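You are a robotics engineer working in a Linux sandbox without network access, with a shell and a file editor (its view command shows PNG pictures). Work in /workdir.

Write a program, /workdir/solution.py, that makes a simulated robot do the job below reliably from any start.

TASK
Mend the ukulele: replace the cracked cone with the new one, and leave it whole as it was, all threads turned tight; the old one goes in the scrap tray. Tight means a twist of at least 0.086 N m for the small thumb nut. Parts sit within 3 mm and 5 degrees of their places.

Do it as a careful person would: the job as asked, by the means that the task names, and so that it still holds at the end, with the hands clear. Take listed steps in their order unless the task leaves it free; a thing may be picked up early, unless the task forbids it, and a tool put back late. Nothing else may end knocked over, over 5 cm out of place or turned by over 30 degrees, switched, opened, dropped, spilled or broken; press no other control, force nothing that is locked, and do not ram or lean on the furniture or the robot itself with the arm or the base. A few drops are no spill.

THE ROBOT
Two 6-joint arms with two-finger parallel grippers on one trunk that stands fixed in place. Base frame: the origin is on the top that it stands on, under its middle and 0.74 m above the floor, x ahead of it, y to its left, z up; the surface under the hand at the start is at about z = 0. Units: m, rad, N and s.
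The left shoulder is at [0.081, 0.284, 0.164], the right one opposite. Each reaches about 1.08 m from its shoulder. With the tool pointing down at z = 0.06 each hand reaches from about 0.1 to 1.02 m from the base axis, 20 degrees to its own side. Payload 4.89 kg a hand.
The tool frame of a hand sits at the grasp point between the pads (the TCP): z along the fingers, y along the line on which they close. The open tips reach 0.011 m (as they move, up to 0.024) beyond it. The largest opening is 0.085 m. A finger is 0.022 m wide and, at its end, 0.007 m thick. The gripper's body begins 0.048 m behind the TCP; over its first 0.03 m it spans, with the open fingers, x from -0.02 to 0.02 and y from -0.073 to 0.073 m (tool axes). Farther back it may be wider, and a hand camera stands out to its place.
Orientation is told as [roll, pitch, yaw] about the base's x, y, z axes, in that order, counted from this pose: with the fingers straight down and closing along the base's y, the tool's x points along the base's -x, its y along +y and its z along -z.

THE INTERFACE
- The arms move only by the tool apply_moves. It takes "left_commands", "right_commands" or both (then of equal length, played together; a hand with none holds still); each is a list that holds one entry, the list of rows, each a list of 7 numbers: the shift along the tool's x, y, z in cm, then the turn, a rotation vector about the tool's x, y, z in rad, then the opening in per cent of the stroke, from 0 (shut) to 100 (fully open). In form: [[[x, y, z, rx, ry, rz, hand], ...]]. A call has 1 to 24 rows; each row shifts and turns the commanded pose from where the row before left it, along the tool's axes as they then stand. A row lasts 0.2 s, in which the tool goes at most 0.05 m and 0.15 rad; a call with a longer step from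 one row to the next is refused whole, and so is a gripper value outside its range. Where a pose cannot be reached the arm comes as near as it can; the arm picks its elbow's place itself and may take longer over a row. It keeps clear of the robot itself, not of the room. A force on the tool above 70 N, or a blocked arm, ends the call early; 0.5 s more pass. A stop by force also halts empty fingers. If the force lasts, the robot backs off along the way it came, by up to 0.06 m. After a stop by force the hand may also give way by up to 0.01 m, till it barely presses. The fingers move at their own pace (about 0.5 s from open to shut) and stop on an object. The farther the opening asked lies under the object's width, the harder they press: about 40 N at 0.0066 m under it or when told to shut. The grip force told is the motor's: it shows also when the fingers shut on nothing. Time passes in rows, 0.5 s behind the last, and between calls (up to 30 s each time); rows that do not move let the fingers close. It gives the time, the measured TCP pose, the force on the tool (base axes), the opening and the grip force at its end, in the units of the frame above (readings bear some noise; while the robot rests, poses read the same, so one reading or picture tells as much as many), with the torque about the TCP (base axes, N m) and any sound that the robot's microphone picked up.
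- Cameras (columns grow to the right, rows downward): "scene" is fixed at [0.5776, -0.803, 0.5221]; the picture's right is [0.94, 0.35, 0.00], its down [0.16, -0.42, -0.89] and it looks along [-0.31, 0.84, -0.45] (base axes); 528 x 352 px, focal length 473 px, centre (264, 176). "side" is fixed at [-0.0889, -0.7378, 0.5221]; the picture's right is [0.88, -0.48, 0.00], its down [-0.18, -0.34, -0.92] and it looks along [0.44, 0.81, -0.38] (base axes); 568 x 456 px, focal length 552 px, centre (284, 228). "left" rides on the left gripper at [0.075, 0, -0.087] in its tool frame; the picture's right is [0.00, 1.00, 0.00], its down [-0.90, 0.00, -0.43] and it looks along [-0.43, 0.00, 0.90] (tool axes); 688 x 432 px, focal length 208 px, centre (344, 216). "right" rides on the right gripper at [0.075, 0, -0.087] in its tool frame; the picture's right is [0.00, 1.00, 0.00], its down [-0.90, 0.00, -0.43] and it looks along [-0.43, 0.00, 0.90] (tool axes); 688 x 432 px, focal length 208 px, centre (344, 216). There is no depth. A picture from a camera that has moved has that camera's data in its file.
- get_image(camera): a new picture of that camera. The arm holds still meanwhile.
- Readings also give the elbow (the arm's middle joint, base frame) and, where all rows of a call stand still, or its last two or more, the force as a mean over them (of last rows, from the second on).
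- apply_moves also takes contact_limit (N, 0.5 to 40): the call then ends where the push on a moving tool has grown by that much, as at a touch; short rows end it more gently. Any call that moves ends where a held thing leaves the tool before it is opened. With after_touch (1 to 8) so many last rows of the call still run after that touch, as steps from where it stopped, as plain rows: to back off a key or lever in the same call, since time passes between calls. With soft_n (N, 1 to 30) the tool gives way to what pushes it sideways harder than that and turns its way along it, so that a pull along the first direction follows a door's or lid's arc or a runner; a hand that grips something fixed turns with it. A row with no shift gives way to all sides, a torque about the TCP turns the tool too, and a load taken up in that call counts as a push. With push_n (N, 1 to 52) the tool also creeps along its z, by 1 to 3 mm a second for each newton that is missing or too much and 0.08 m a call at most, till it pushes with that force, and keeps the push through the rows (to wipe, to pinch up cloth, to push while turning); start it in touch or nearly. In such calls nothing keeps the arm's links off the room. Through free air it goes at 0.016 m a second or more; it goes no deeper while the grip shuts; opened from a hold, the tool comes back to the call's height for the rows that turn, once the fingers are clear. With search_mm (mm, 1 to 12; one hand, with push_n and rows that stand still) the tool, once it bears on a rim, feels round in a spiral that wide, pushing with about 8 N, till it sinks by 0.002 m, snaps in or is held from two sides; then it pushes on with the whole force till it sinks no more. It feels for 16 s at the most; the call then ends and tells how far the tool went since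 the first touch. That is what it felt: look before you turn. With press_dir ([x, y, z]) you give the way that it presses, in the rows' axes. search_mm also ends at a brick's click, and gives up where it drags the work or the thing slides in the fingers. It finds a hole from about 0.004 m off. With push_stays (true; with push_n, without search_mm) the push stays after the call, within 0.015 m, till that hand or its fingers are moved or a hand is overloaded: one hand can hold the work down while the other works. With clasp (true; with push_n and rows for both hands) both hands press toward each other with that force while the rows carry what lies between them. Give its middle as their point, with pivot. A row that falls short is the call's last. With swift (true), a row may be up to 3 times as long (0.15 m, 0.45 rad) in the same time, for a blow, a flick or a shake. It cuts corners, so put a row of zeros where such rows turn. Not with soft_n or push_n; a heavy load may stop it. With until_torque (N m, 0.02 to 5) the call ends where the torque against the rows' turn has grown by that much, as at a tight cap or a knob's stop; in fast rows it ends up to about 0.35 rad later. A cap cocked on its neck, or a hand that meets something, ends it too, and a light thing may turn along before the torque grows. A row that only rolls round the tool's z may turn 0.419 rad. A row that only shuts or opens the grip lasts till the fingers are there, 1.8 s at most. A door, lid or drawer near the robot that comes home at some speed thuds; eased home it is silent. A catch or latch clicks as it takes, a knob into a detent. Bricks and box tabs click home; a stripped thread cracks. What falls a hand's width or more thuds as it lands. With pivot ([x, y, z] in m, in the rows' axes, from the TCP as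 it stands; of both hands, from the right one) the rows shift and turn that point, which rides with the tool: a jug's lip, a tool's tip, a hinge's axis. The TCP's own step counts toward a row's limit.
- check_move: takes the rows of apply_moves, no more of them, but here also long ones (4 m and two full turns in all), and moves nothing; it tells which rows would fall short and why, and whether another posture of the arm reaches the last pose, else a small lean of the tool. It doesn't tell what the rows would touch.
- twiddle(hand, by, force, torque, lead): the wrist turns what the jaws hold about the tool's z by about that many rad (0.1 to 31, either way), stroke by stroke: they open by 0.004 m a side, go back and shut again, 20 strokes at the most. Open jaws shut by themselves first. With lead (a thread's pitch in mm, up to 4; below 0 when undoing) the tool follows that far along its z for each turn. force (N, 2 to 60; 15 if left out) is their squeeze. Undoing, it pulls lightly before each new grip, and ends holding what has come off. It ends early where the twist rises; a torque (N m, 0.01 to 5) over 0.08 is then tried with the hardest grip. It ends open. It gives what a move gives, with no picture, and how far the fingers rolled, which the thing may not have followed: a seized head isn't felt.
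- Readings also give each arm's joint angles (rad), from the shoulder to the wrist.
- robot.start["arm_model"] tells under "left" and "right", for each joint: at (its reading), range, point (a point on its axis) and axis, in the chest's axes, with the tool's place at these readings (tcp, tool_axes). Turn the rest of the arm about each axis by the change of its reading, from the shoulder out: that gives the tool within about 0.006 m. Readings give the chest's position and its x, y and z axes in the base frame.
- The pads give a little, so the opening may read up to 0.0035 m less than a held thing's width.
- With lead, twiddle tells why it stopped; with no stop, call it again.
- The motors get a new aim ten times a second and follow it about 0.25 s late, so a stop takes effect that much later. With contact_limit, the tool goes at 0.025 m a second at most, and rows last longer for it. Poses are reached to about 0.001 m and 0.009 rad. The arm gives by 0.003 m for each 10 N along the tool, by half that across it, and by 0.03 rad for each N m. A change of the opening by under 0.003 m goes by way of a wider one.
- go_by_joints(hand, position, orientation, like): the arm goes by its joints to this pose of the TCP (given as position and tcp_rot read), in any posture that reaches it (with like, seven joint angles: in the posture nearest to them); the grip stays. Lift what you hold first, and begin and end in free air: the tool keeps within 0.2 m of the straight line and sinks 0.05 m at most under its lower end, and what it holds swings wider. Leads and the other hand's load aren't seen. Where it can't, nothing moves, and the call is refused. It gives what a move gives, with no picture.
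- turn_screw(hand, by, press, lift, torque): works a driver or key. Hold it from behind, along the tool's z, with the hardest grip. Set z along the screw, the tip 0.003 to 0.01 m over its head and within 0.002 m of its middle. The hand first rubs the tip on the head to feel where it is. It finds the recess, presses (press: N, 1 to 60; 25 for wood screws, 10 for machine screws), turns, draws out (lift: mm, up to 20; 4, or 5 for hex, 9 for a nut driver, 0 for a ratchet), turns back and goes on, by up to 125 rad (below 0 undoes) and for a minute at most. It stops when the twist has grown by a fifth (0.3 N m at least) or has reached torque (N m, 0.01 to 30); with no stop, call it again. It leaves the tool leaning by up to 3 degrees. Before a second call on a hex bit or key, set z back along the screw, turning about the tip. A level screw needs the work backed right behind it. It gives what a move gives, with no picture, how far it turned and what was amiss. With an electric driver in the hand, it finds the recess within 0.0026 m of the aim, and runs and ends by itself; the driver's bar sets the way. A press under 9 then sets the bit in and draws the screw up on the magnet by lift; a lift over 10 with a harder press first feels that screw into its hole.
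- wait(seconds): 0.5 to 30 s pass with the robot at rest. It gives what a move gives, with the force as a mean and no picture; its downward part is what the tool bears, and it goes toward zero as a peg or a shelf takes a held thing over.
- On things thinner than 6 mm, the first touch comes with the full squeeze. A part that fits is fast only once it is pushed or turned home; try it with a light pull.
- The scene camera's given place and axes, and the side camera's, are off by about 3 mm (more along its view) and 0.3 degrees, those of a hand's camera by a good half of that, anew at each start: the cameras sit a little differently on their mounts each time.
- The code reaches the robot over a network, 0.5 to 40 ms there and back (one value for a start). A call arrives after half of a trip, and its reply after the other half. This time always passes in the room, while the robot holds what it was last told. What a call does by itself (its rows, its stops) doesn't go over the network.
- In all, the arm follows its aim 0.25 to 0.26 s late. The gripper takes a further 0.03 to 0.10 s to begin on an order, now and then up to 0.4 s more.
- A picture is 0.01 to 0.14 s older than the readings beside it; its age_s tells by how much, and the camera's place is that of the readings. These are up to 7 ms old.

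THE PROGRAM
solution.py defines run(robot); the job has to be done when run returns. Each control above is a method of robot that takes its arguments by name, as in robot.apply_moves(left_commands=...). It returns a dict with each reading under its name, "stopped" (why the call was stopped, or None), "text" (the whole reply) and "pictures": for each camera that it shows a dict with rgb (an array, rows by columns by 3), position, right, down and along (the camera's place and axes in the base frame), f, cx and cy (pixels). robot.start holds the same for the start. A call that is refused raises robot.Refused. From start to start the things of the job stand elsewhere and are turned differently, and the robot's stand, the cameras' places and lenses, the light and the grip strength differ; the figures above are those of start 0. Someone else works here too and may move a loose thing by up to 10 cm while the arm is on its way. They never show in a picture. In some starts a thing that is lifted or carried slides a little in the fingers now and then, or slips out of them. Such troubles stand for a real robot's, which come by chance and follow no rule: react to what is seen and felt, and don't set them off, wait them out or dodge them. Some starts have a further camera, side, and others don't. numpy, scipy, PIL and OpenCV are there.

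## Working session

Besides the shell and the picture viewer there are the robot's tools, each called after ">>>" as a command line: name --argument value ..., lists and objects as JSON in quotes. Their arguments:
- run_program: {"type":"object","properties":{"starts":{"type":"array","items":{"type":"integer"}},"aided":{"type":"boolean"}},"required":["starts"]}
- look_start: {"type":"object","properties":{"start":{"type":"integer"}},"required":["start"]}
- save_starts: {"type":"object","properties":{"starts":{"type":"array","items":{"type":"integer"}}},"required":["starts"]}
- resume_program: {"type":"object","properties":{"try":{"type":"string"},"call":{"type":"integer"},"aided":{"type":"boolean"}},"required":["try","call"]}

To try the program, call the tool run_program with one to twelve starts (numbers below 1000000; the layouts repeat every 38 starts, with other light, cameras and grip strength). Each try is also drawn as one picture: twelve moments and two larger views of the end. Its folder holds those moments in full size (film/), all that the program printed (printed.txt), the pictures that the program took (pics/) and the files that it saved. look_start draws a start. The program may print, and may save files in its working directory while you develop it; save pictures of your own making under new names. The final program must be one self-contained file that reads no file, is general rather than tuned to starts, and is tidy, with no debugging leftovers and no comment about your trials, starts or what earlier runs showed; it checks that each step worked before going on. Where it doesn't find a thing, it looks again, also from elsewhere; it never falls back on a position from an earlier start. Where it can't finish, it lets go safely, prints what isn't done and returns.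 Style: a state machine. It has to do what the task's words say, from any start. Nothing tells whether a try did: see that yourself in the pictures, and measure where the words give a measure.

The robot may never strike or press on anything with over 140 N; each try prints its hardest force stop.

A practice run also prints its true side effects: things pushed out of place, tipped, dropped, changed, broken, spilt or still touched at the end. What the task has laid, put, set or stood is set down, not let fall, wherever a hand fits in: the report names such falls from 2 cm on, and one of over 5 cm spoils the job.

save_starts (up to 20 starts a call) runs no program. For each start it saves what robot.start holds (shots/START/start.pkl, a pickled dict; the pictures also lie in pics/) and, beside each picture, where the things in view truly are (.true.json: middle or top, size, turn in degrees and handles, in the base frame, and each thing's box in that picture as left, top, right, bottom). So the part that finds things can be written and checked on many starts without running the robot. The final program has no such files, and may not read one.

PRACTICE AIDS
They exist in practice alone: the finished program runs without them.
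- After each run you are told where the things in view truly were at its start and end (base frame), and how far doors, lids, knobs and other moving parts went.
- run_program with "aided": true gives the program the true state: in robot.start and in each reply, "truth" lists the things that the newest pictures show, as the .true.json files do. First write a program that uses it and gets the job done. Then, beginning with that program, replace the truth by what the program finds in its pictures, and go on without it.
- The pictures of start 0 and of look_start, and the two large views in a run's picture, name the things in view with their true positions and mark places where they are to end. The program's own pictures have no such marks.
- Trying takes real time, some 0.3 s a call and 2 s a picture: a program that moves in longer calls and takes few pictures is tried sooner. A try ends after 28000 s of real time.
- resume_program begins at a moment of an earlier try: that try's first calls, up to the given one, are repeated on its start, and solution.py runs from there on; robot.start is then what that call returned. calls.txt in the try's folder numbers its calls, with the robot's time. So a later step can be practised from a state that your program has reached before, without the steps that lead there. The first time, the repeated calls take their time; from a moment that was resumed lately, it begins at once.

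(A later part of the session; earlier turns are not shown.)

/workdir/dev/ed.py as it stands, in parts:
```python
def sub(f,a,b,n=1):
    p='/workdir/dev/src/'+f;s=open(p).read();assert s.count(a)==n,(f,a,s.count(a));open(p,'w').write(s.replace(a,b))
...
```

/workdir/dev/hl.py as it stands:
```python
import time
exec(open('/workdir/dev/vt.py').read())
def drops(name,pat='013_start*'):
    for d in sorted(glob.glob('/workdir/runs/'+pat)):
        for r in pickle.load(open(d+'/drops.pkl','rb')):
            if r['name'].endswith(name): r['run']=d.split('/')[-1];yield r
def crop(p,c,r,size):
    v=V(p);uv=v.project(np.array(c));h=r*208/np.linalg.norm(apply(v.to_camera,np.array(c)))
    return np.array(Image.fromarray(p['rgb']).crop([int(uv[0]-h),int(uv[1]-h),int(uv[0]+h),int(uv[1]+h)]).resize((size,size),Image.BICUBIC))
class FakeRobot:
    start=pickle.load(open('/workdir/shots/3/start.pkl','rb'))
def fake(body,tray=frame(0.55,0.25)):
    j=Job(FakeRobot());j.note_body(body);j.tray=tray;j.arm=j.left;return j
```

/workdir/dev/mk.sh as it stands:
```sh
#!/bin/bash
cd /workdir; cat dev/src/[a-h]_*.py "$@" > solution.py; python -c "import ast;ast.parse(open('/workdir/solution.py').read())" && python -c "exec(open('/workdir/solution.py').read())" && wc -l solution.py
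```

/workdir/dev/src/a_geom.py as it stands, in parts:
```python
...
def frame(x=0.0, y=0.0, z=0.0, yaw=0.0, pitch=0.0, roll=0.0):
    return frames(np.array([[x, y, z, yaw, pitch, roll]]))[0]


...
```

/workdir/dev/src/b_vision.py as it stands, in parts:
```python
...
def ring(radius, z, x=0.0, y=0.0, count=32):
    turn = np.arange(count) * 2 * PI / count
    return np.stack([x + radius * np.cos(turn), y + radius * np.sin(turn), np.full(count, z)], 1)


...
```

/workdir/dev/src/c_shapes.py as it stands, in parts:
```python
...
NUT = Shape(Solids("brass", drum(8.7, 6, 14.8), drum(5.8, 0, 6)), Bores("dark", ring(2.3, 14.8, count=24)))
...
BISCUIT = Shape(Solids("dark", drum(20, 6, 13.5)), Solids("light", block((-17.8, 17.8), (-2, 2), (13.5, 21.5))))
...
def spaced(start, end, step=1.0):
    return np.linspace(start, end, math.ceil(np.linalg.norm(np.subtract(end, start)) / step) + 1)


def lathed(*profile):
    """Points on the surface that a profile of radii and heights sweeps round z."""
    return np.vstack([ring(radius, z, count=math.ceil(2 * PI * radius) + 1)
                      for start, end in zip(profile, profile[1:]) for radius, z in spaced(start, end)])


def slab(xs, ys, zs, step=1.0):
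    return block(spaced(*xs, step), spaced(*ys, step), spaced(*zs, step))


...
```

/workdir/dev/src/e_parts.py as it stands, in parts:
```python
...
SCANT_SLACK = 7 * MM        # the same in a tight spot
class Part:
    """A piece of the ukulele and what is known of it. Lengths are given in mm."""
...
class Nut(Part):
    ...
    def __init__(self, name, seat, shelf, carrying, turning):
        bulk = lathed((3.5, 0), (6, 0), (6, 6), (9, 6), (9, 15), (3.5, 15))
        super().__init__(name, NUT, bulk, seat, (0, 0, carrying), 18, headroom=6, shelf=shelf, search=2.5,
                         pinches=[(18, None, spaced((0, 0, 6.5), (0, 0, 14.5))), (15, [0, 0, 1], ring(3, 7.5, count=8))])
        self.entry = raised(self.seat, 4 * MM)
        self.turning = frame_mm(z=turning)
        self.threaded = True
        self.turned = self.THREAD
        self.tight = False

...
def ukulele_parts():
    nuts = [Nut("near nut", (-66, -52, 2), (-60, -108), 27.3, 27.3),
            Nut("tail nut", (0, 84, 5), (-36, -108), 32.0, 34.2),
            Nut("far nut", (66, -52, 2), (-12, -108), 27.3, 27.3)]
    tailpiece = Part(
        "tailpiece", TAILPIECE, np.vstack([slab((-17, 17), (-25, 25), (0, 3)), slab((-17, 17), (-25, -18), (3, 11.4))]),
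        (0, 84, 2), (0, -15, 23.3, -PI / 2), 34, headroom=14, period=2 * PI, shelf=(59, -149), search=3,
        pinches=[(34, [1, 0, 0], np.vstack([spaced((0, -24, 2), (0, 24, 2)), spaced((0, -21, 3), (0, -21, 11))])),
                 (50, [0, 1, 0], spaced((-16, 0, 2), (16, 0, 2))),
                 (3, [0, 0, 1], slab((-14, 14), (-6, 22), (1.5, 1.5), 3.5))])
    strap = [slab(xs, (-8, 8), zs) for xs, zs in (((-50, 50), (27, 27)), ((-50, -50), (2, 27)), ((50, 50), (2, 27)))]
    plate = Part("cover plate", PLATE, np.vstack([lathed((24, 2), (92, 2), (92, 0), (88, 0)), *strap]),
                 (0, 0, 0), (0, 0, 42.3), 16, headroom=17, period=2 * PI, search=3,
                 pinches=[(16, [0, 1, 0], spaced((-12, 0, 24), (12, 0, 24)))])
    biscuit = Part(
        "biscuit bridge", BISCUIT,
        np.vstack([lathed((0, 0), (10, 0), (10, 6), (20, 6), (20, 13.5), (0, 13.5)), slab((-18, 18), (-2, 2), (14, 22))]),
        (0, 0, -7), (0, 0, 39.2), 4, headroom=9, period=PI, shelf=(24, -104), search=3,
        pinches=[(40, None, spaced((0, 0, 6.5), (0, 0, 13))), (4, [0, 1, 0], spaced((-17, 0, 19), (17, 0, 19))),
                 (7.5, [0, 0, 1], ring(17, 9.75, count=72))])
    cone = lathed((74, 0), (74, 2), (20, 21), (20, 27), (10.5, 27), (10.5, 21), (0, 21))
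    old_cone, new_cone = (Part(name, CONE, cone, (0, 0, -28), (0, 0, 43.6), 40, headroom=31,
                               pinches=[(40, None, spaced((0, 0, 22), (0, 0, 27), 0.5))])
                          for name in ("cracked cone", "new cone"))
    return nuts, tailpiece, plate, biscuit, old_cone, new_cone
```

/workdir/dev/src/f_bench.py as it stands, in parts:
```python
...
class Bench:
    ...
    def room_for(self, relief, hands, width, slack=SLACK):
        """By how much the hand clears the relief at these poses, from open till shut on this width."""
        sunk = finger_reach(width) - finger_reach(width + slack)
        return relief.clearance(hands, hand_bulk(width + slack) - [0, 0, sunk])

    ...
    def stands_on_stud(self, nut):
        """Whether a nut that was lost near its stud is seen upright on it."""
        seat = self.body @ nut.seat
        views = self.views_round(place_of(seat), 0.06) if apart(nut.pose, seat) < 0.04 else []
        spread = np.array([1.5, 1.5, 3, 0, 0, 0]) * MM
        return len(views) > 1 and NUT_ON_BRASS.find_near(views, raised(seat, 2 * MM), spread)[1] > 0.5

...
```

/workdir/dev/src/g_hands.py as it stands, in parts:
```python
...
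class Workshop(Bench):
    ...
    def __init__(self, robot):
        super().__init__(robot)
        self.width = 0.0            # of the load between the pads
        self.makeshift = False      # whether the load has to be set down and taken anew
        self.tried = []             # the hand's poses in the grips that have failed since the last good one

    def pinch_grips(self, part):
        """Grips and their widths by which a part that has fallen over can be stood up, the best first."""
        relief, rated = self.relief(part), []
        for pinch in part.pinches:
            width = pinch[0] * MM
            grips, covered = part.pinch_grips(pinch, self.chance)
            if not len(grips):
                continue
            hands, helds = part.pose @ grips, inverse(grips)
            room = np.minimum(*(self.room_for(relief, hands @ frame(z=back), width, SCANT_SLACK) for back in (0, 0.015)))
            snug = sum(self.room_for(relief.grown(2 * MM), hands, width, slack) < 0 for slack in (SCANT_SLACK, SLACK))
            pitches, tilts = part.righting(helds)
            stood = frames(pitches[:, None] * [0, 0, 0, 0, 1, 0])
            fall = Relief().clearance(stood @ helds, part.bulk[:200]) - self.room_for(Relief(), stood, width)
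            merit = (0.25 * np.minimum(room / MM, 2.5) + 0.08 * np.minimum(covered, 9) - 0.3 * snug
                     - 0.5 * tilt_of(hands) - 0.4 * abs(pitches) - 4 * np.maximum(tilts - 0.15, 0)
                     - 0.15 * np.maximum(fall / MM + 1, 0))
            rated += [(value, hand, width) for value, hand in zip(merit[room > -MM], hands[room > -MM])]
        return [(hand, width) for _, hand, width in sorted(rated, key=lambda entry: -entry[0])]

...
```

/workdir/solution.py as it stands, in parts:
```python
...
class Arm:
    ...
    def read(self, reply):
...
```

```bash
cd /workdir; sed -i 's/raised(seat, 2 \* MM), spread)\[1\] > 0.5$/raised(seat, 2 * MM), spread)[1] > 0.68/' dev/src/f_bench.py; grep -n "0.68" dev/src/f_bench.py; cat dev/fuzz.py; cat /tmp/c1.py; cat dev/cases.py
```

```text
352:        return len(views) > 1 and NUT_ON_BRASS.find_near(views, raised(seat, 2 * MM), spread)[1] > 0.68
# kinematic mock with random troubles: only looks for Python errors
import sys,traceback,collections,io,contextlib
exec(open('/workdir/dev/hl.py').read())
REC={}
for d in sorted(glob.glob('/workdir/runs/015_start*'))[:12:3]:
    ps=[pickle.load(open(f,'rb')) for f in sorted(glob.glob(d+'/p*.pkl'))]
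    last=[p for p in ps if p['tray'] is not None][0]
    ov={tuple(p['hand'][:2,3].round(2)):p for p in ps if p['side']=='left' and abs(p['hand'][2,3]-.35)<.003}
    REC[d]=(last['body'],last['tray'],last['poses']['new cone'],{k:V(p) for k,p in ov.items()})
del ps
class Rob:
    class Refused(Exception): pass
    def __init__(s,rng,p):
        s.start=FakeRobot.start;s.rng=rng;s.p=p;s.n=0
        s.v={k:np.array([*s.start[k+'_position'],0,0,0.]) for k in ('left','right')};s.gap={'left':.085,'right':.085};s.w=None
    def bad(s,k=1): return s.rng.random()<s.p*k
    def reply(s,st=None,**k):
        s.n+=1;r={'stopped':st,**k}
        for a,v in s.v.items():
            r[a+'_position']=list(v[:3]);r[a+'_tcp_rot']=[v[5],v[4],wrap(v[3])];r[a+'_finger_gap']=s.gap[a];r[a+'_joint angles']=[0]*6+[v[3]*(1 if a=='left' else -1)]
        return r
    def apply_moves(s,left_commands=None,right_commands=None,**o):
        a='left' if left_commands else 'right';rows=np.array((left_commands or right_commands)[0])
        assert 1<=len(rows)<=24 and np.isfinite(rows).all()
        assert np.linalg.norm(rows[:,:3],axis=1).max()<=5 and np.linalg.norm(rows[:,3:6],axis=1).max()<=.15,rows
        assert 0<=rows[0,6]<=100,rows[0,6]
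        fr={f.f_code.co_name:f for f,_ in traceback.walk_stack(sys._getframe())};st=None
        if 'contact_limit' in o and s.bad(.15): rows=rows[:len(rows)//2];st='touch'
        elif s.bad(.01): rows=rows[:len(rows)//2];st=s.rng.choice(['blocked','left the tool','force'])
        for r in rows:
            D=np.eye(4);D[:3,3]=r[:3]*TOOL_AXES/100;D[:3,:3]=Rotation.from_rotvec(r[3:6]*TOOL_AXES).as_matrix();T=frame(*s.v[a])@D;y,p,ro=angles_of(T)
            s.v[a]=np.array([*T[:3,3],s.v[a][3]+wrap(y-s.v[a][3]),p,ro])
            if 'lower' in fr and 'feel_to' in fr and s.v[a][2]<fr['lower'].f_locals['hand'][2,3] and not s.bad(.02):
                st='touch';s.v[a][2]=fr['lower'].f_locals['hand'][2,3]+.005*s.bad(3);break
        if len(rows):
            if rows[0,6]>0: s.gap[a]=rows[0,6]*.00085
            elif 'shut' in fr: s.gap[a]=0 if s.bad() else fr['pick'].f_locals['width'] if 'pick' in fr else .034
            elif s.bad(.08): s.gap[a]=0;st='left the tool'
        return s.reply(st)
    def check_move(s,**k): return {'fall short':1} if s.bad() else {}
    def twiddle(s,hand,by,**k):
        n=[f for f,_ in traceback.walk_stack(sys._getframe()) if f.f_code.co_name=='turn'][0].f_locals['nut'];s.gap[hand]=.026
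        if s.bad(.4): return s.reply('nothing between',**{'fingers rolled':0})
        if by<0 and n.turned+by<0: s.gap[hand]=.018;return s.reply('come off',**{'fingers rolled':n.turned})
        if by>0 and (n.turned+by>38 or s.bad(.3)): return s.reply('rose to the torque',**{'fingers rolled':max(0,min(by,38-n.turned))})
        return s.reply(None,**{'fingers rolled':abs(by)})
cnt=collections.Counter()
for seed in range(int(sys.argv[1]),int(sys.argv[2])):
    rng=np.random.default_rng(seed);body,tray,cone,ov=REC[rng.choice(list(REC))];rb=Rob(rng,rng.choice([0,.03,.08,.15,.3]) if seed else 0)
    Arm.look=lambda a:ov.get(tuple(a.pose[:2,3].round(2)),next(iter(ov.values())))
    Shape.find_near=lambda s,v,pose,*a,**k:(pose,.1 if rb.bad(.6) else .9)
    Shape.fit=lambda s,v,pose,*a,**k:(pose,.1 if rb.bad(.6) else .9)
    Shape.scan=lambda s,v,pose,*a,**k:pose
    Shape.spots=lambda s,*a:[] if rb.bad() else [{BODY:body,TRAY:tray,BRIGHT_CONE:cone}[s]]
    def hunt(s,views,poses,doubt,spin):
        fr={f.f_code.co_name:f for f,_ in traceback.walk_stack(sys._getframe())};part=fr['likely_poses'].f_locals['part'];doubt(poses[:10])
        return poses[:0] if rb.bad() else poses[:2] if rng.random()<.3 else np.array([frame(*place_of(part.pose),angles_of(body)[0])])
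    Shape.hunt=hunt
    calibrate=lambda views,shape,pose,mount:(mount,pose,.1 if rb.bad() else .9)
    out=io.StringIO();t=time.time()
    try:
        with contextlib.redirect_stdout(out): Job(rb).run()
        L=out.getvalue().strip().split('\n');print(seed,rb.p,rb.n,len(L),'%.0fs'%(time.time()-t),L[-1][:50],'|',L[-2][-70:] if len(L)>1 and 'Not' in L[-1] else '',flush=True)
    except Exception: print(seed,rb.p,'CRASH',traceback.format_exc()[-420:],flush=True)
exec(open('/workdir/dev/cases.py').read())
out=[]
for c in cases('0[12][15781]_start*',sys.argv[1],3):
    j,part,vs=load(c,'close');t=time.time()
    pose,s=j.resolve(part,vs,c['near'])
    x=''
    if part.shape is CONE and pose is not None:
        x=' rim %.2f boss %.2f grain %.2f'%(*[np.mean([Shape(g).score(v,pose) for v in vs]) for g in CONE.groups],np.mean([CONE.contrast(v,pose[None])[0] for v in vs]))
    print(c['run'][:3]+c['run'][9:],c['name'][:3],c['close'][0],c['true'].astype(int).tolist(),'off%d'%np.linalg.norm(c['near'][:2]*1000-c['true'][:2]),'s%.2f'%s,'err %.0f %.0f'%err(part,pose,c['true']),x,'%.0fs'%(time.time()-t),flush=True)
    out.append((c,pose))
pickle.dump(out,open('/tmp/c1_%s.pkl'%sys.argv[1],'wb'))
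# logged searches: cases(pattern, name) -> (run, far views, close views, near, truth)
import re
exec(open('/workdir/dev/hl.py').read())
def cases(pat,name,most=2):
    for d in sorted(glob.glob('/workdir/runs/'+pat)):
        if not os.path.exists(d+'/log.txt'): continue
        pics=[];n=0
        for l in open(d+'/log.txt'):
            if '> search' in l: pics=[]
            m=re.search(r' pic (\d+) <\S+ \S+ (\S+)\|',l)
            if m: pics.append(int(m[1]))
            m=re.search(r'resolve (.*?) \((.*?)\) \[(.*?)\] -> .*TRUE\((\S+) (\S+) f(\S+) y\S+ t(\S+)\)',l)
            if m and pics is not None:
                k=len(m[2].split())
                if m[1].endswith(name) and len(pics)>k and len(pics)<=k+4:
                    n+=1
                    if n<=most: yield dict(run=d.split('/')[-1],name=m[1],far=pics[:-k],close=pics[-k:],near=np.array(eval(m[3]))*MM,true=np.array(list(map(float,m.groups()[3:]))))
                pics=pics+[0]*5
import os
def load(c,key):
    ps=[pickle.load(open(f"/workdir/runs/{c['run']}/p{n:03d}.pkl",'rb')) for n in c[key]];p=ps[0]
    j=fake(p['body'],p['tray'])
    for q in j.parts: q.pose=p['poses'][q.name]
    part=[q for q in j.parts if q.name==c['name']][0]
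    return j,part,[V(p) for p in ps]
def err(part,pose,true):
    if pose is None: return 99,99
    return np.linalg.norm(apply(pose,(part.bulk.max(0)+part.bulk.min(0))/2)[:2]*1000-true[:2]),np.degrees(tilt_of(pose))-true[3]
```

```bash
cd /workdir; dev/mk.sh; awk 'length>120{print FILENAME": "FNR": "length}' dev/src/*.py; python - <<'E'
import ast,re,collections
src=open('/workdir/solution.py').read()
t=ast.parse(src)
names=[]
for n in ast.walk(t):
    if isinstance(n,(ast.FunctionDef,ast.ClassDef)): names.append(n.name)
    if isinstance(n,ast.Assign):
        for x in n.targets:
            for y in ast.walk(x):
                if isinstance(y,ast.Name) and isinstance(y.ctx,ast.Store): names.append(y.id)
                if isinstance(y,ast.Attribute) and isinstance(y.ctx,ast.Store): names.append(y.attr)
for n in sorted(set(names)):
    if len(re.findall(r'\b'+n+r'\b',src))<2: print('unused',n)
E
python -m pyflakes solution.py 2>&1 | head; (OMP_NUM_THREADS=1 timeout 560 python dev/fuzz.py 0 14 > /tmp/fz.txt 2>&1 &) ; OMP_NUM_THREADS=1 timeout 540 python /tmp/c1.py nut 2>&1 | tail -50; cat /tmp/fz.txt
```

```text
1828 solution.py
dev/src/e_parts.py: 95: 121
dev/src/e_parts.py: 123: 122
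dev/src/g_hands.py: 23: 121
python3.13: No module named pyflakes
01842 tai 22 [320, -128, 73, 0] off0 s0.84 err 0 0  7s
01848 far 106 [384, -69, 72, 90] off1 s0.74 err 0 -0  7s
01848 far 114 [302, -122, 73, 0] off1 s0.89 err 0 0  7s
01848 tai 129 [307, -19, 75, 0] off0 s0.83 err 1 0  9s
01852 far 114 [370, -76, 74, 11] off1 s0.84 err 1 -11  7s
01852 far 125 [342, -46, 71, 90] off1 s0.79 err 1 -0  7s
01852 far 133 [342, -46, 71, 90] off1 s0.78 err 1 -1  8s
01854 tai 21 [274, 52, 75, 180] off1 s0.87 err 0 -3  6s
01854 tai 29 [252, -173, 73, 180] off0 s0.89 err 0 -4  8s
01854 tai 37 [253, -174, 73, 180] off1 s0.87 err 1 -5  8s
01856 tai 21 [320, -78, 73, 0] off1 s0.81 err 0 0  9s
01856 tai 120 [420, -17, 75, 0] off6 s0.00 err 99 99  2s
01856 tai 128 [297, 27, 75, 0] off1 s0.49 err 1 0  9s
01861 far 89 [312, -24, 75, 0] off1 s0.78 err 0 7  8s
01861 far 98 [220, -75, 73, 0] off2 s-0.61 err 11 120  3s
01861 far 106 [197, -77, 73, 0] off2 s-0.60 err 12 109  4s
01862 tai 23 [304, -63, 69, 90] off2 s0.67 err 1 -6  6s
01867 tai 105 [224, -15, 75, 0] off1 s0.84 err 1 3  5s
01867 nea 121 [238, -71, 79, 0] off1 s0.86 err 1 4  5s
021107 nea 25 [264, -113, 72, 90] off1 s0.69 err 1 -2  7s
021107 nea 33 [255, -119, 73, 0] off1 s0.80 err 1 0  7s
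021107 far 136 [324, -123, 70, 90] off1 s0.71 err 0 -0  9s
02177 nea 25 [301, -30, 75, 0] off1 s0.83 err 0 0  8s
02177 tai 132 [350, 116, 82, 0] off17 s0.39 err 9 144  8s
02177 tai 164 [350, 116, 82, 0] off13 s0.44 err 1 92  7s
02178 tai 27 [260, -95, 75, 0] off0 s0.78 err 1 3  6s
02178 far 37 [347, -76, 75, 0] off0 s0.76 err 0 1  6s
02178 tai 131 [279, 59, 75, 0] off1 s0.70 err 0 3  6s
02182 tai 27 [238, 13, 75, 0] off1 s0.83 err 0 0  7s
02182 far 40 [305, -119, 73, 0] off0 s0.86 err 0 0  6s
02182 far 476 [373, -66, 79, 0] off0 s0.87 err 1 1  7s
02184 tai 27 [266, 50, 75, 0] off1 s0.83 err 0 0  5s
02184 far 101 [309, -117, 73, 0] off0 s0.87 err 0 0  5s
02187 tai 27 [227, -19, 75, 0] off1 s0.85 err 1 0  5s
02189 tai 27 [267, 81, 73, 180] off2 s0.80 err 0 -5  5s
02189 tai 49 [201, 206, -2, 90] off0 s0.82 err 0 -0  5s
02189 tai 57 [372, -71, 75, 0] off168 s0.33 err 163 165  7s
02192 tai 27 [271, 60, 75, 180] off0 s0.88 err 1 -1  5s
02192 tai 35 [294, -131, 71, 90] off2 s0.74 err 0 1  6s
0 0 350 1 8s The ukulele is mended. | 
1 0.08 488 7 19s The ukulele is mended. | 
2 0.03 351 1 8s The ukulele is mended. | 
3 0.0 350 1 9s The ukulele is mended. | 
4 0.3 1297 55 75s Not done: fit the new cone, the biscuit bridge, th | bridge, the cover plate and the tailpiece: the new cone was not found.
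5 0.3 1443 56 87s Not done: fit and tighten the thumb nuts; check th | e trying to fit and tighten the thumb nuts: the part left the fingers.
6 0.08 501 8 16s The ukulele is mended. | 
7 0.15 716 13 31s The ukulele is mended. | 
```

```bash
cd /workdir; python - <<'E'
exec(open('dev/ed.py').read())
print(open('dev/ed.py').read())
E
cat /tmp/fz.txt | tail -7
```

```text
def sub(f,a,b,n=1):
    p='/workdir/dev/src/'+f;s=open(p).read();assert s.count(a)==n,(f,a,s.count(a));open(p,'w').write(s.replace(a,b))
def cut(f,a,b,new):
    p='/workdir/dev/src/'+f;s=open(p).read();assert s.count(a)==1,(f,a,s.count(a));i=s.index(a);j=s.index(b,i+1) if b else len(s);open(p,'w').write(s[:i]+new+s[j:])

2 0.03 351 1 8s The ukulele is mended. | 
3 0.0 350 1 9s The ukulele is mended. | 
4 0.3 1297 55 75s Not done: fit the new cone, the biscuit bridge, th | bridge, the cover plate and the tailpiece: the new cone was not found.
5 0.3 1443 56 87s Not done: fit and tighten the thumb nuts; check th | e trying to fit and tighten the thumb nuts: the part left the fingers.
6 0.08 501 8 16s The ukulele is mended. | 
7 0.15 716 13 31s The ukulele is mended. | 
8 0.03 357 2 7s The ukulele is mended. | 
```

```bash
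cd /workdir; python - <<'E'
exec(open('dev/ed.py').read())
sub('e_parts.py','''        super().__init__(name, NUT, bulk, seat, (0, 0, carrying), 18, headroom=6, shelf=shelf, search=2.5,
                         pinches=[(18, None, spaced((0, 0, 6.5), (0, 0, 14.5))), (15, [0, 0, 1], ring(3, 7.5, count=8))])
''','''        pinches = [(18, None, spaced((0, 0, 6.5), (0, 0, 14.5))), (15, [0, 0, 1], ring(3, 7.5, count=8))]
        super().__init__(name, NUT, bulk, seat, (0, 0, carrying), 18,
                         headroom=6, shelf=shelf, search=2.5, pinches=pinches)
''')
sub('e_parts.py','''    biscuit = Part(
        "biscuit bridge", BISCUIT,
        np.vstack([lathed((0, 0), (10, 0), (10, 6), (20, 6), (20, 13.5), (0, 13.5)), slab((-18, 18), (-2, 2), (14, 22))]),
''','''    disc = lathed((0, 0), (10, 0), (10, 6), (20, 6), (20, 13.5), (0, 13.5))
    biscuit = Part(
        "biscuit bridge", BISCUIT, np.vstack([disc, slab((-18, 18), (-2, 2), (14, 22))]),
''')
sub('g_hands.py','''            room = np.minimum(*(self.room_for(relief, hands @ frame(z=back), width, SCANT_SLACK) for back in (0, 0.015)))
''','''            room = np.minimum(self.room_for(relief, hands, width, SCANT_SLACK),
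                              self.room_for(relief, hands @ frame(z=0.015), width, SCANT_SLACK))
''')
E
awk 'length>120{print FILENAME": "FNR": "length}' dev/src/*.py; dev/mk.sh; (OMP_NUM_THREADS=1 timeout 400 python /tmp/c1.py tailpiece > /tmp/t.txt 2>&1 &); OMP_NUM_THREADS=1 timeout 400 python /tmp/c1.py bridge 2>&1 | tail -30; cat /tmp/t.txt; tail -5 /tmp/fz.txt
```

```text
1830 solution.py
01848 bis 65 [374, -49, 73, 0] off0 s0.86 err 0 0  10s
01848 bis 75 [370, -28, 47, 37] off2 s0.82 err 0 -0  10s
01848 bis 83 [371, -26, 47, 34] off1 s0.83 err 0 1  9s
01849 bis 39 [328, -111, 73, 0] off1 s0.88 err 1 0  11s
01852 bis 82 [305, -18, 66, 0] off0 s0.94 err 1 0  12s
01855 bis 76 [320, -78, 48, 34] off2 s0.83 err 1 1  10s
01856 bis 54 [367, -26, 49, 27] off2 s0.90 err 1 0  10s
01859 bis 46 [378, -72, 73, 0] off2 s0.85 err 0 0  11s
01859 bis 77 [370, -21, 46, 18] off0 s0.91 err 0 1  11s
01859 bis 85 [370, -21, 45, 18] off1 s0.90 err 0 1  12s
01861 bis 67 [253, 33, 66, 0] off1 s0.92 err 1 0  12s
01867 bis 67 [330, -113, 73, 0] off0 s0.86 err 0 0  12s
021108 bis 92 [330, -117, 73, 0] off1 s0.88 err 0 0  11s
02180 bis 75 [376, -77, 45, 38] off2 s0.81 err 1 -1  12s
02184 bis 62 [308, -27, 72, 0] off1 s0.93 err 1 0  10s
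02187 bis 66 [331, -122, 73, 0] off2 s0.85 err 0 0  11s
01513 tai 67 [305, 65, 75, 0] off4 s0.91 err 1 0  9s
0152 tai 21 [304, 65, 75, 0] off4 s0.81 err 1 0  8s
0152 tai 74 [305, 66, 75, 0] off1 s0.81 err 1 0  8s
01527 tai 21 [255, 65, 75, 0] off1 s0.84 err 0 0  9s
01527 tai 27 [223, -174, 65, 160] off2 s0.70 err 0 -0  9s
01527 tai 35 [197, -177, 73, 0] off3 s0.87 err 0 0  11s
0155 tai 21 [353, 65, 75, 0] off3 s0.86 err 0 0  8s
0155 tai 75 [354, 66, 75, 0] off6 s0.82 err 0 0  9s
0156 tai 23 [303, 66, 75, 0] off3 s0.89 err 0 0  9s
0158 tai 22 [304, 66, 75, 0] off4 s0.88 err 0 0  9s
0159 tai 21 [303, 66, 75, 0] off2 s0.94 err 0 0  10s
0159 tai 31 [303, 66, 75, 0] off1 s0.95 err 0 0  10s
0170 tai 25 [303, 66, 75, 0] off2 s0.89 err 0 0  10s
0170 tai 81 [304, 66, 75, 0] off2 s0.90 err 1 0  10s
01715 tai 25 [302, 64, 75, 0] off2 s0.86 err 0 0  9s
01715 tai 81 [303, 65, 75, 0] off3 s0.88 err 0 0  11s
01726 tai 25 [253, 66, 75, 0] off2 s0.91 err 0 0  10s
01727 tai 25 [253, 66, 75, 0] off1 s0.85 err 0 0  9s
7 0.15 716 13 31s The ukulele is mended. | 
8 0.03 357 2 7s The ukulele is mended. | 
9 0.3 833 32 69s Not done: put the cracked cone in the scrap tray;  | ut the cracked cone in the scrap tray: the cracked cone was not found.
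10 0.3 1057 46 108s Not done: fit the new cone, the biscuit bridge, th |  bridge, the cover plate and the tailpiece: the part left the fingers.
11 0.0 349 1 12s The ukulele is mended. | 
```

>>> run_program --starts '[112,114,115,116,117,118,119,120,121,122,123,124]'

```text
start 112: the simulator could not run this start; take another

start 114: the program ran to its end; ended at 2049 s after 847 calls; force stops 0; side effects: none; picture: runs/022_start114/film.png
truly, at the start (base frame, m): new cone middle [0.253, 0.242, 0.014], turned 71.0 degrees; biscuit bridge middle [0.307, -0.02, 0.077], turned -90.0 degrees; cover plate middle [0.307, -0.02, 0.086], turned -90.0 degrees; tailpiece middle [0.307, 0.064, 0.081], turned -90.0 degrees; small thumb nut middle [0.307, 0.064, 0.086], turned -90.0 degrees; small thumb nut middle [0.373, -0.072, 0.083], turned -90.0 degrees; small thumb nut middle [0.241, -0.072, 0.083], turned -90.0 degrees; cracked cone middle [0.307, -0.02, 0.059], turned -90.0 degrees; scrap tray top [0.551, 0.222, 0.004], turned -78.0 degrees; scrap tray middle [0.551, 0.222, 0.018], turned -78.0 degrees; leaflet middle [0.583, -0.13, 0.133], turned -84.0 degrees; resonator ukulele middle [0.307, -0.218, 0.047], turned -90.0 degrees
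truly, at the end (base frame, m): new cone middle [0.302, -0.018, 0.059], turned 74.0 degrees; biscuit bridge middle [0.302, -0.018, 0.077], turned -89.0 degrees; cover plate middle [0.301, -0.018, 0.086], turned -88.0 degrees; tailpiece middle [0.3, 0.066, 0.081], turned -87.0 degrees; small thumb nut middle [0.3, 0.066, 0.085], turned -127.0 degrees; small thumb nut middle [0.37, -0.067, 0.082], turned -125.0 degrees; small thumb nut middle [0.238, -0.072, 0.082], turned -129.0 degrees; cracked cone middle [0.55, 0.222, 0.018], turned -89.0 degrees; scrap tray top [0.551, 0.222, 0.004], turned -78.0 degrees; resonator ukulele middle [0.308, -0.216, 0.047], turned -88.0 degrees; leaflet middle [0.583, -0.13, 0.133], turned -84.0 degrees
While trying to take off the tailpiece, the cover plate and the biscuit bridge: the part left the fingers.
While trying to fit and tighten the thumb nuts: the part left the fingers.
The ukulele is mended.

start 115: the program ran to its end; ended at 1891 s after 729 calls; force stops 0; side effects: none; picture: runs/022_start115/film.png
truly, at the start (base frame, m): new cone middle [0.243, 0.375, 0.014], turned -12.0 degrees; biscuit bridge middle [0.357, 0.03, 0.077], turned -90.0 degrees; cover plate middle [0.357, 0.03, 0.086], turned -90.0 degrees; tailpiece middle [0.357, 0.114, 0.081], turned -90.0 degrees; small thumb nut middle [0.357, 0.114, 0.086], turned -90.0 degrees; small thumb nut middle [0.423, -0.022, 0.083], turned -90.0 degrees; small thumb nut middle [0.291, -0.022, 0.083], turned -90.0 degrees; cracked cone middle [0.357, 0.03, 0.059], turned -90.0 degrees; scrap tray top [0.48, 0.298, 0.004], turned -112.0 degrees; scrap tray middle [0.48, 0.298, 0.018], turned -112.0 degrees; resonator ukulele middle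 [0.357, -0.168, 0.047], turned -90.0 degrees; leaflet middle [0.654, -0.073, 0.133], turned -94.0 degrees
truly, at the end (base frame, m): new cone middle [0.353, 0.033, 0.059], turned -12.0 degrees; biscuit bridge middle [0.354, 0.033, 0.077], turned -89.0 degrees; cover plate middle [0.352, 0.032, 0.086], turned -89.0 degrees; tailpiece middle [0.352, 0.116, 0.081], turned -89.0 degrees; small thumb nut middle [0.351, 0.116, 0.085], turned -140.0 degrees; small thumb nut middle [0.42, -0.018, 0.082], turned 33.0 degrees; small thumb nut middle [0.288, -0.021, 0.082], turned -126.0 degrees; cracked cone middle [0.48, 0.3, 0.018], turned -89.0 degrees; scrap tray top [0.48, 0.298, 0.004], turned -112.0 degrees; resonator ukulele middle [0.357, -0.165, 0.047], turned -89.0 degrees; leaflet middle [0.654, -0.073, 0.133], turned -94.0 degrees
The ukulele is mended.

start 116: the program ran to its end; ended at 1821 s after 679 calls; force stops 0; side effects: none; picture: runs/022_start116/film.png
truly, at the start (base frame, m): new cone middle [0.071, 0.178, 0.014], turned -166.0 degrees; biscuit bridge middle [0.307, -0.02, 0.077], turned -90.0 degrees; cover plate middle [0.307, -0.02, 0.086], turned -90.0 degrees; tailpiece middle [0.307, 0.064, 0.081], turned -90.0 degrees; small thumb nut middle [0.307, 0.064, 0.086], turned -90.0 degrees; small thumb nut middle [0.373, -0.072, 0.083], turned -90.0 degrees; small thumb nut middle [0.241, -0.072, 0.083], turned -90.0 degrees; cracked cone middle [0.307, -0.02, 0.059], turned -90.0 degrees; scrap tray top [0.377, 0.242, 0.004], turned -96.0 degrees; leaflet middle [0.587, -0.106, 0.133], turned -96.0 degrees; resonator ukulele middle [0.307, -0.218, 0.047], turned -90.0 degrees; scrap tray middle [0.377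, 0.242, 0.018], turned -96.0 degrees
truly, at the end (base frame, m): new cone middle [0.303, -0.019, 0.059], turned -165.0 degrees; biscuit bridge middle [0.304, -0.019, 0.077], turned -89.0 degrees; cover plate middle [0.303, -0.018, 0.086], turned -89.0 degrees; tailpiece middle [0.301, 0.066, 0.081], turned -89.0 degrees; small thumb nut middle [0.301, 0.066, 0.085], turned -137.0 degrees; small thumb nut middle [0.37, -0.068, 0.082], turned -136.0 degrees; small thumb nut middle [0.238, -0.071, 0.082], turned -130.0 degrees; cracked cone middle [0.377, 0.244, 0.018], turned -89.0 degrees; scrap tray top [0.377, 0.242, 0.004], turned -96.0 degrees; resonator ukulele middle [0.308, -0.216, 0.047], turned -89.0 degrees; leaflet middle [0.587, -0.106, 0.133], turned -96.0 degrees
The ukulele is mended.

start 117: the program ran to its end; ended at 1771 s after 619 calls; force stops 0; side effects: none; picture: runs/022_start117/film.png
truly, at the start (base frame, m): new cone middle [0.079, 0.27, 0.014], turned 78.0 degrees; biscuit bridge middle [0.307, -0.02, 0.077], turned -90.0 degrees; cover plate middle [0.307, -0.02, 0.086], turned -90.0 degrees; tailpiece middle [0.307, 0.064, 0.081], turned -90.0 degrees; small thumb nut middle [0.307, 0.064, 0.086], turned -90.0 degrees; small thumb nut middle [0.373, -0.072, 0.083], turned -90.0 degrees; small thumb nut middle [0.241, -0.072, 0.083], turned -90.0 degrees; cracked cone middle [0.307, -0.02, 0.059], turned -90.0 degrees; scrap tray top [0.524, 0.207, 0.004], turned -96.0 degrees; leaflet middle [0.614, -0.152, 0.133], turned -93.0 degrees; resonator ukulele middle [0.307, -0.218, 0.047], turned -90.0 degrees; scrap tray middle [0.524, 0.207, 0.018], turned -96.0 degrees
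truly, at the end (base frame, m): new cone middle [0.302, -0.018, 0.059], turned 78.0 degrees; biscuit bridge middle [0.302, -0.018, 0.077], turned -90.0 degrees; cover plate middle [0.303, -0.018, 0.086], turned -89.0 degrees; tailpiece middle [0.301, 0.066, 0.081], turned -89.0 degrees; small thumb nut middle [0.301, 0.066, 0.085], turned -136.0 degrees; small thumb nut middle [0.238, -0.071, 0.082], turned -128.0 degrees; cracked cone middle [0.524, 0.208, 0.018], turned -89.0 degrees; scrap tray top [0.524, 0.207, 0.004], turned -96.0 degrees; resonator ukulele middle [0.308, -0.216, 0.047], turned -89.0 degrees; leaflet middle [0.614, -0.152, 0.133], turned -93.0 degrees
The ukulele is mended.

start 118: the program ran to its end; ended at 1946 s after 759 calls; force stops 0; side effects: none; picture: runs/022_start118/film.png
truly, at the start (base frame, m): new cone middle [0.161, 0.24, 0.014], turned -104.0 degrees; biscuit bridge middle [0.357, -0.02, 0.077], turned -90.0 degrees; cover plate middle [0.357, -0.02, 0.086], turned -90.0 degrees; tailpiece middle [0.357, 0.064, 0.081], turned -90.0 degrees; small thumb nut middle [0.357, 0.064, 0.086], turned -90.0 degrees; small thumb nut middle [0.423, -0.072, 0.083], turned -90.0 degrees; small thumb nut middle [0.291, -0.072, 0.083], turned -90.0 degrees; cracked cone middle [0.357, -0.02, 0.059], turned -90.0 degrees; scrap tray top [0.562, 0.248, 0.004], turned -71.0 degrees; leaflet middle [0.637, -0.137, 0.133], turned -89.0 degrees; resonator ukulele middle [0.357, -0.218, 0.047], turned -90.0 degrees; scrap tray middle [0.562, 0.248, 0.018], turned -71.0 degrees
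truly, at the end (base frame, m): new cone middle [0.353, -0.017, 0.059], turned -86.0 degrees; biscuit bridge middle [0.353, -0.018, 0.077], turned -89.0 degrees; cover plate middle [0.354, -0.017, 0.086], turned -89.0 degrees; tailpiece middle [0.352, 0.066, 0.081], turned -89.0 degrees; small thumb nut middle [0.353, 0.067, 0.085], turned -118.0 degrees; small thumb nut middle [0.421, -0.068, 0.082], turned -132.0 degrees; small thumb nut middle [0.288, -0.07, 0.082], turned -137.0 degrees; cracked cone middle [0.562, 0.249, 0.018], turned -89.0 degrees; scrap tray top [0.562, 0.248, 0.004], turned -71.0 degrees; resonator ukulele middle [0.357, -0.215, 0.047], turned -89.0 degrees; leaflet middle [0.637, -0.137, 0.133], turned -89.0 degrees
While trying to fit the new cone, the biscuit bridge, the cover plate and the tailpiece: the part left the fingers.
The ukulele is mended.

start 119: the program ran to its end; ended at 1785 s after 641 calls; force stops 0; side effects: none; picture: runs/022_start119/film.png
truly, at the start (base frame, m): new cone middle [0.192, 0.232, 0.014], turned -93.0 degrees; biscuit bridge middle [0.357, -0.02, 0.077], turned -90.0 degrees; cover plate middle [0.357, -0.02, 0.086], turned -90.0 degrees; tailpiece middle [0.357, 0.064, 0.081], turned -90.0 degrees; small thumb nut middle [0.357, 0.064, 0.086], turned -90.0 degrees; small thumb nut middle [0.423, -0.072, 0.083], turned -90.0 degrees; small thumb nut middle [0.291, -0.072, 0.083], turned -90.0 degrees; cracked cone middle [0.357, -0.02, 0.059], turned -90.0 degrees; scrap tray top [0.532, 0.266, 0.004], turned -105.0 degrees; leaflet middle [0.627, -0.137, 0.133], turned -93.0 degrees; scrap tray middle [0.532, 0.266, 0.018], turned -105.0 degrees; resonator ukulele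 middle [0.357, -0.218, 0.047], turned -90.0 degrees
truly, at the end (base frame, m): new cone middle [0.353, -0.017, 0.059], turned -92.0 degrees; biscuit bridge middle [0.352, -0.018, 0.077], turned -89.0 degrees; cover plate middle [0.353, -0.018, 0.086], turned -89.0 degrees; tailpiece middle [0.352, 0.067, 0.081], turned -89.0 degrees; small thumb nut middle [0.351, 0.066, 0.085], turned -136.0 degrees; small thumb nut middle [0.42, -0.068, 0.082], turned -136.0 degrees; small thumb nut middle [0.288, -0.071, 0.082], turned -121.0 degrees; cracked cone middle [0.531, 0.267, 0.018], turned -89.0 degrees; scrap tray top [0.532, 0.266, 0.004], turned -105.0 degrees; resonator ukulele middle [0.357, -0.215, 0.047], turned -89.0 degrees; leaflet middle [0.627, -0.137, 0.133], turned -93.0 degrees
The ukulele is mended.

start 120: the program ran to its end; ended at 2456 s after 1072 calls; force stops 0; side effects: none; picture: runs/022_start120/film.png
truly, at the start (base frame, m): new cone middle [0.211, 0.258, 0.014], turned 99.0 degrees; biscuit bridge middle [0.307, -0.02, 0.077], turned -90.0 degrees; cover plate middle [0.307, -0.02, 0.086], turned -90.0 degrees; tailpiece middle [0.307, 0.064, 0.081], turned -90.0 degrees; small thumb nut middle [0.307, 0.064, 0.086], turned -90.0 degrees; small thumb nut middle [0.373, -0.072, 0.083], turned -90.0 degrees; small thumb nut middle [0.241, -0.072, 0.083], turned -90.0 degrees; cracked cone middle [0.307, -0.02, 0.059], turned -90.0 degrees; scrap tray top [0.549, 0.214, 0.004], turned -105.0 degrees; leaflet middle [0.605, -0.195, 0.133], turned -92.0 degrees; scrap tray middle [0.549, 0.214, 0.018], turned -105.0 degrees; resonator ukulele middle [0.307, -0.218, 0.047], turned -90.0 degrees
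truly, at the end (base frame, m): new cone middle [0.303, -0.019, 0.059], turned 100.0 degrees; biscuit bridge middle [0.303, -0.02, 0.077], turned -91.0 degrees; cover plate middle [0.303, -0.017, 0.086], turned -89.0 degrees; tailpiece middle [0.301, 0.066, 0.081], turned -89.0 degrees; small thumb nut middle [0.301, 0.066, 0.085], turned -135.0 degrees; small thumb nut middle [0.37, -0.068, 0.082], turned -132.0 degrees; small thumb nut middle [0.238, -0.071, 0.082], turned -129.0 degrees; cracked cone middle [0.549, 0.214, 0.018], turned -90.0 degrees; scrap tray top [0.549, 0.214, 0.004], turned -105.0 degrees; resonator ukulele middle [0.307, -0.215, 0.047], turned -89.0 degrees; leaflet middle [0.605, -0.195, 0.133], turned -92.0 degrees
While trying to take off the tailpiece, the cover plate and the biscuit bridge: the part left the fingers.
While trying to take off the tailpiece, the cover plate and the biscuit bridge: the part left the fingers.
While trying to take off the tailpiece, the cover plate and the biscuit bridge: the fingers missed the tailpiece.
While trying to take off the tailpiece, the cover plate and the biscuit bridge: the fingers missed the tailpiece.
While trying to take off the tailpiece, the cover plate and the biscuit bridge: the fingers missed the tailpiece.
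While trying to take off the tailpiece, the cover plate and the biscuit bridge: the fingers missed the tailpiece.
While trying to take off the tailpiece, the cover plate and the biscuit bridge: the fingers missed the tailpiece.
While trying to take off the tailpiece, the cover plate and the biscuit bridge: the fingers missed the tailpiece.
While trying to fit the new cone, the biscuit bridge, the cover plate and the tailpiece: the part left the fingers.
The ukulele is mended.

start 121: the program ran to its end; ended at 1849 s after 707 calls; force stops 0; side effects: none; picture: runs/022_start121/film.png
truly, at the start (base frame, m): new cone middle [0.224, 0.293, 0.014], turned 1.0 degrees; biscuit bridge middle [0.357, 0.03, 0.077], turned -90.0 degrees; cover plate middle [0.357, 0.03, 0.086], turned -90.0 degrees; tailpiece middle [0.357, 0.114, 0.081], turned -90.0 degrees; small thumb nut middle [0.357, 0.114, 0.086], turned -90.0 degrees; small thumb nut middle [0.423, -0.022, 0.083], turned -90.0 degrees; small thumb nut middle [0.291, -0.022, 0.083], turned -90.0 degrees; cracked cone middle [0.357, 0.03, 0.059], turned -90.0 degrees; scrap tray top [0.512, 0.31, 0.004], turned -111.0 degrees; leaflet middle [0.63, -0.091, 0.133], turned -94.0 degrees; resonator ukulele middle [0.357, -0.168, 0.047], turned -90.0 degrees; scrap tray middle [0.512, 0.31, 0.018], turned -111.0 degrees
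truly, at the end (base frame, m): new cone middle [0.353, 0.032, 0.059], turned 2.0 degrees; biscuit bridge middle [0.353, 0.032, 0.077], turned -89.0 degrees; cover plate middle [0.354, 0.033, 0.086], turned -89.0 degrees; tailpiece middle [0.351, 0.116, 0.081], turned -89.0 degrees; small thumb nut middle [0.351, 0.116, 0.085], turned 43.0 degrees; small thumb nut middle [0.42, -0.018, 0.082], turned -130.0 degrees; small thumb nut middle [0.288, -0.021, 0.082], turned -127.0 degrees; cracked cone middle [0.511, 0.309, 0.018], turned -89.0 degrees; scrap tray top [0.512, 0.31, 0.004], turned -111.0 degrees; resonator ukulele middle [0.357, -0.165, 0.047], turned -89.0 degrees; leaflet middle [0.63, -0.091, 0.133], turned -94.0 degrees
The ukulele is mended.

start 122: the program ran to its end; ended at 2127 s after 890 calls; force stops 0; side effects: none; picture: runs/022_start122/film.png
truly, at the start (base frame, m): new cone middle [0.192, 0.223, 0.014], turned -102.0 degrees; biscuit bridge middle [0.307, -0.02, 0.077], turned -90.0 degrees; cover plate middle [0.307, -0.02, 0.086], turned -90.0 degrees; tailpiece middle [0.307, 0.064, 0.081], turned -90.0 degrees; small thumb nut middle [0.307, 0.064, 0.086], turned -90.0 degrees; small thumb nut middle [0.373, -0.072, 0.083], turned -90.0 degrees; small thumb nut middle [0.241, -0.072, 0.083], turned -90.0 degrees; cracked cone middle [0.307, -0.02, 0.059], turned -90.0 degrees; scrap tray top [0.474, 0.27, 0.004], turned -121.0 degrees; leaflet middle [0.623, -0.171, 0.133], turned -91.0 degrees; resonator ukulele middle [0.307, -0.218, 0.047], turned -90.0 degrees; scrap tray middle [0.474, 0.27, 0.018], turned -121.0 degrees
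truly, at the end (base frame, m): new cone middle [0.301, -0.018, 0.059], turned -101.0 degrees; biscuit bridge middle [0.302, -0.018, 0.077], turned -89.0 degrees; cover plate middle [0.302, -0.018, 0.086], turned -88.0 degrees; tailpiece middle [0.299, 0.066, 0.081], turned -89.0 degrees; small thumb nut middle [0.299, 0.066, 0.085], turned -138.0 degrees; small thumb nut middle [0.37, -0.067, 0.082], turned -132.0 degrees; small thumb nut middle [0.238, -0.072, 0.082], turned -118.0 degrees; cracked cone middle [0.474, 0.272, 0.018], turned -89.0 degrees; scrap tray top [0.474, 0.27, 0.004], turned -121.0 degrees; resonator ukulele middle [0.309, -0.216, 0.047], turned -88.0 degrees; leaflet middle [0.623, -0.171, 0.133], turned -91.0 degrees
While trying to fit the new cone, the biscuit bridge, the cover plate and the tailpiece: the part left the fingers.
The ukulele is mended.

start 123: the program ran to its end; ended at 1921 s after 692 calls; force stops 0; side effects: none; picture: runs/022_start123/film.png
truly, at the start (base frame, m): new cone middle [0.121, 0.208, 0.014], turned -147.0 degrees; biscuit bridge middle [0.307, -0.02, 0.077], turned -90.0 degrees; cover plate middle [0.307, -0.02, 0.086], turned -90.0 degrees; tailpiece middle [0.307, 0.064, 0.081], turned -90.0 degrees; small thumb nut middle [0.307, 0.064, 0.086], turned -90.0 degrees; small thumb nut middle [0.373, -0.072, 0.083], turned -90.0 degrees; small thumb nut middle [0.241, -0.072, 0.083], turned -90.0 degrees; cracked cone middle [0.307, -0.02, 0.059], turned -90.0 degrees; scrap tray top [0.406, 0.253, 0.004], turned -114.0 degrees; leaflet middle [0.609, -0.158, 0.133], turned -85.0 degrees; scrap tray middle [0.406, 0.253, 0.018], turned -114.0 degrees; resonator ukulele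 middle [0.307, -0.218, 0.047], turned -90.0 degrees
truly, at the end (base frame, m): new cone middle [0.303, -0.018, 0.059], turned -145.0 degrees; biscuit bridge middle [0.303, -0.019, 0.077], turned -89.0 degrees; cover plate middle [0.303, -0.018, 0.086], turned -89.0 degrees; tailpiece middle [0.301, 0.066, 0.081], turned -89.0 degrees; small thumb nut middle [0.3, 0.066, 0.085], turned -139.0 degrees; small thumb nut middle [0.37, -0.068, 0.082], turned -160.0 degrees; small thumb nut middle [0.238, -0.071, 0.082], turned -125.0 degrees; cracked cone middle [0.407, 0.253, 0.018], turned -89.0 degrees; scrap tray top [0.406, 0.253, 0.004], turned -114.0 degrees; resonator ukulele middle [0.308, -0.216, 0.047], turned -88.0 degrees; leaflet middle [0.609, -0.158, 0.133], turned -85.0 degrees
The ukulele is mended.

start 124: the program ran to its end; ended at 1876 s after 655 calls; force stops 0; side effects: none; picture: runs/022_start124/film.png
truly, at the start (base frame, m): new cone middle [0.249, 0.337, 0.014], turned -128.0 degrees; biscuit bridge middle [0.357, 0.03, 0.077], turned -90.0 degrees; cover plate middle [0.357, 0.03, 0.086], turned -90.0 degrees; tailpiece middle [0.357, 0.114, 0.081], turned -90.0 degrees; small thumb nut middle [0.357, 0.114, 0.086], turned -90.0 degrees; small thumb nut middle [0.423, -0.022, 0.083], turned -90.0 degrees; small thumb nut middle [0.291, -0.022, 0.083], turned -90.0 degrees; cracked cone middle [0.357, 0.03, 0.059], turned -90.0 degrees; scrap tray top [0.495, 0.285, 0.004], turned -91.0 degrees; leaflet middle [0.618, -0.104, 0.133], turned -94.0 degrees; scrap tray middle [0.495, 0.285, 0.018], turned -91.0 degrees; resonator ukulele middle [0.357, -0.168, 0.047], turned -90.0 degrees
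truly, at the end (base frame, m): new cone middle [0.353, 0.033, 0.059], turned -128.0 degrees; biscuit bridge middle [0.353, 0.033, 0.077], turned -89.0 degrees; cover plate middle [0.353, 0.033, 0.086], turned -89.0 degrees; tailpiece middle [0.352, 0.117, 0.081], turned -91.0 degrees; small thumb nut middle [0.352, 0.117, 0.085], turned -138.0 degrees; small thumb nut middle [0.421, -0.018, 0.082], turned -136.0 degrees; small thumb nut middle [0.288, -0.02, 0.082], turned -135.0 degrees; cracked cone middle [0.494, 0.287, 0.018], turned -90.0 degrees; scrap tray top [0.495, 0.285, 0.004], turned -91.0 degrees; resonator ukulele middle [0.357, -0.165, 0.047], turned -89.0 degrees; leaflet middle [0.618, -0.104, 0.133], turned -94.0 degrees
The ukulele is mended.
```

```bash
cd /workdir; cp -r dev/src dev/src_v6; cp solution.py dev/solution_022.py; ls runs/022_start117 runs/022_start117/film; ls runs/022_start120/pics | wc -l; head -5 runs/022_start120/calls.txt | cut -c1-200
```

```text
runs/022_start117:
calls.txt
film
film.png
pics
printed.txt
solution.py

runs/022_start117/film:
00_0s.png
01_25s.png
02_50s.png
03_76s.png
04_229s.png
05_422s.png
06_557s.png
07_737s.png
08_910s.png
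09_1134s.png
10_1457s.png
11_1771s.png
336
1 1.2 s apply_moves
2 2.0 s apply_moves
3 4.5 s apply_moves
4 7.1 s apply_moves
5 8.8 s apply_moves
```

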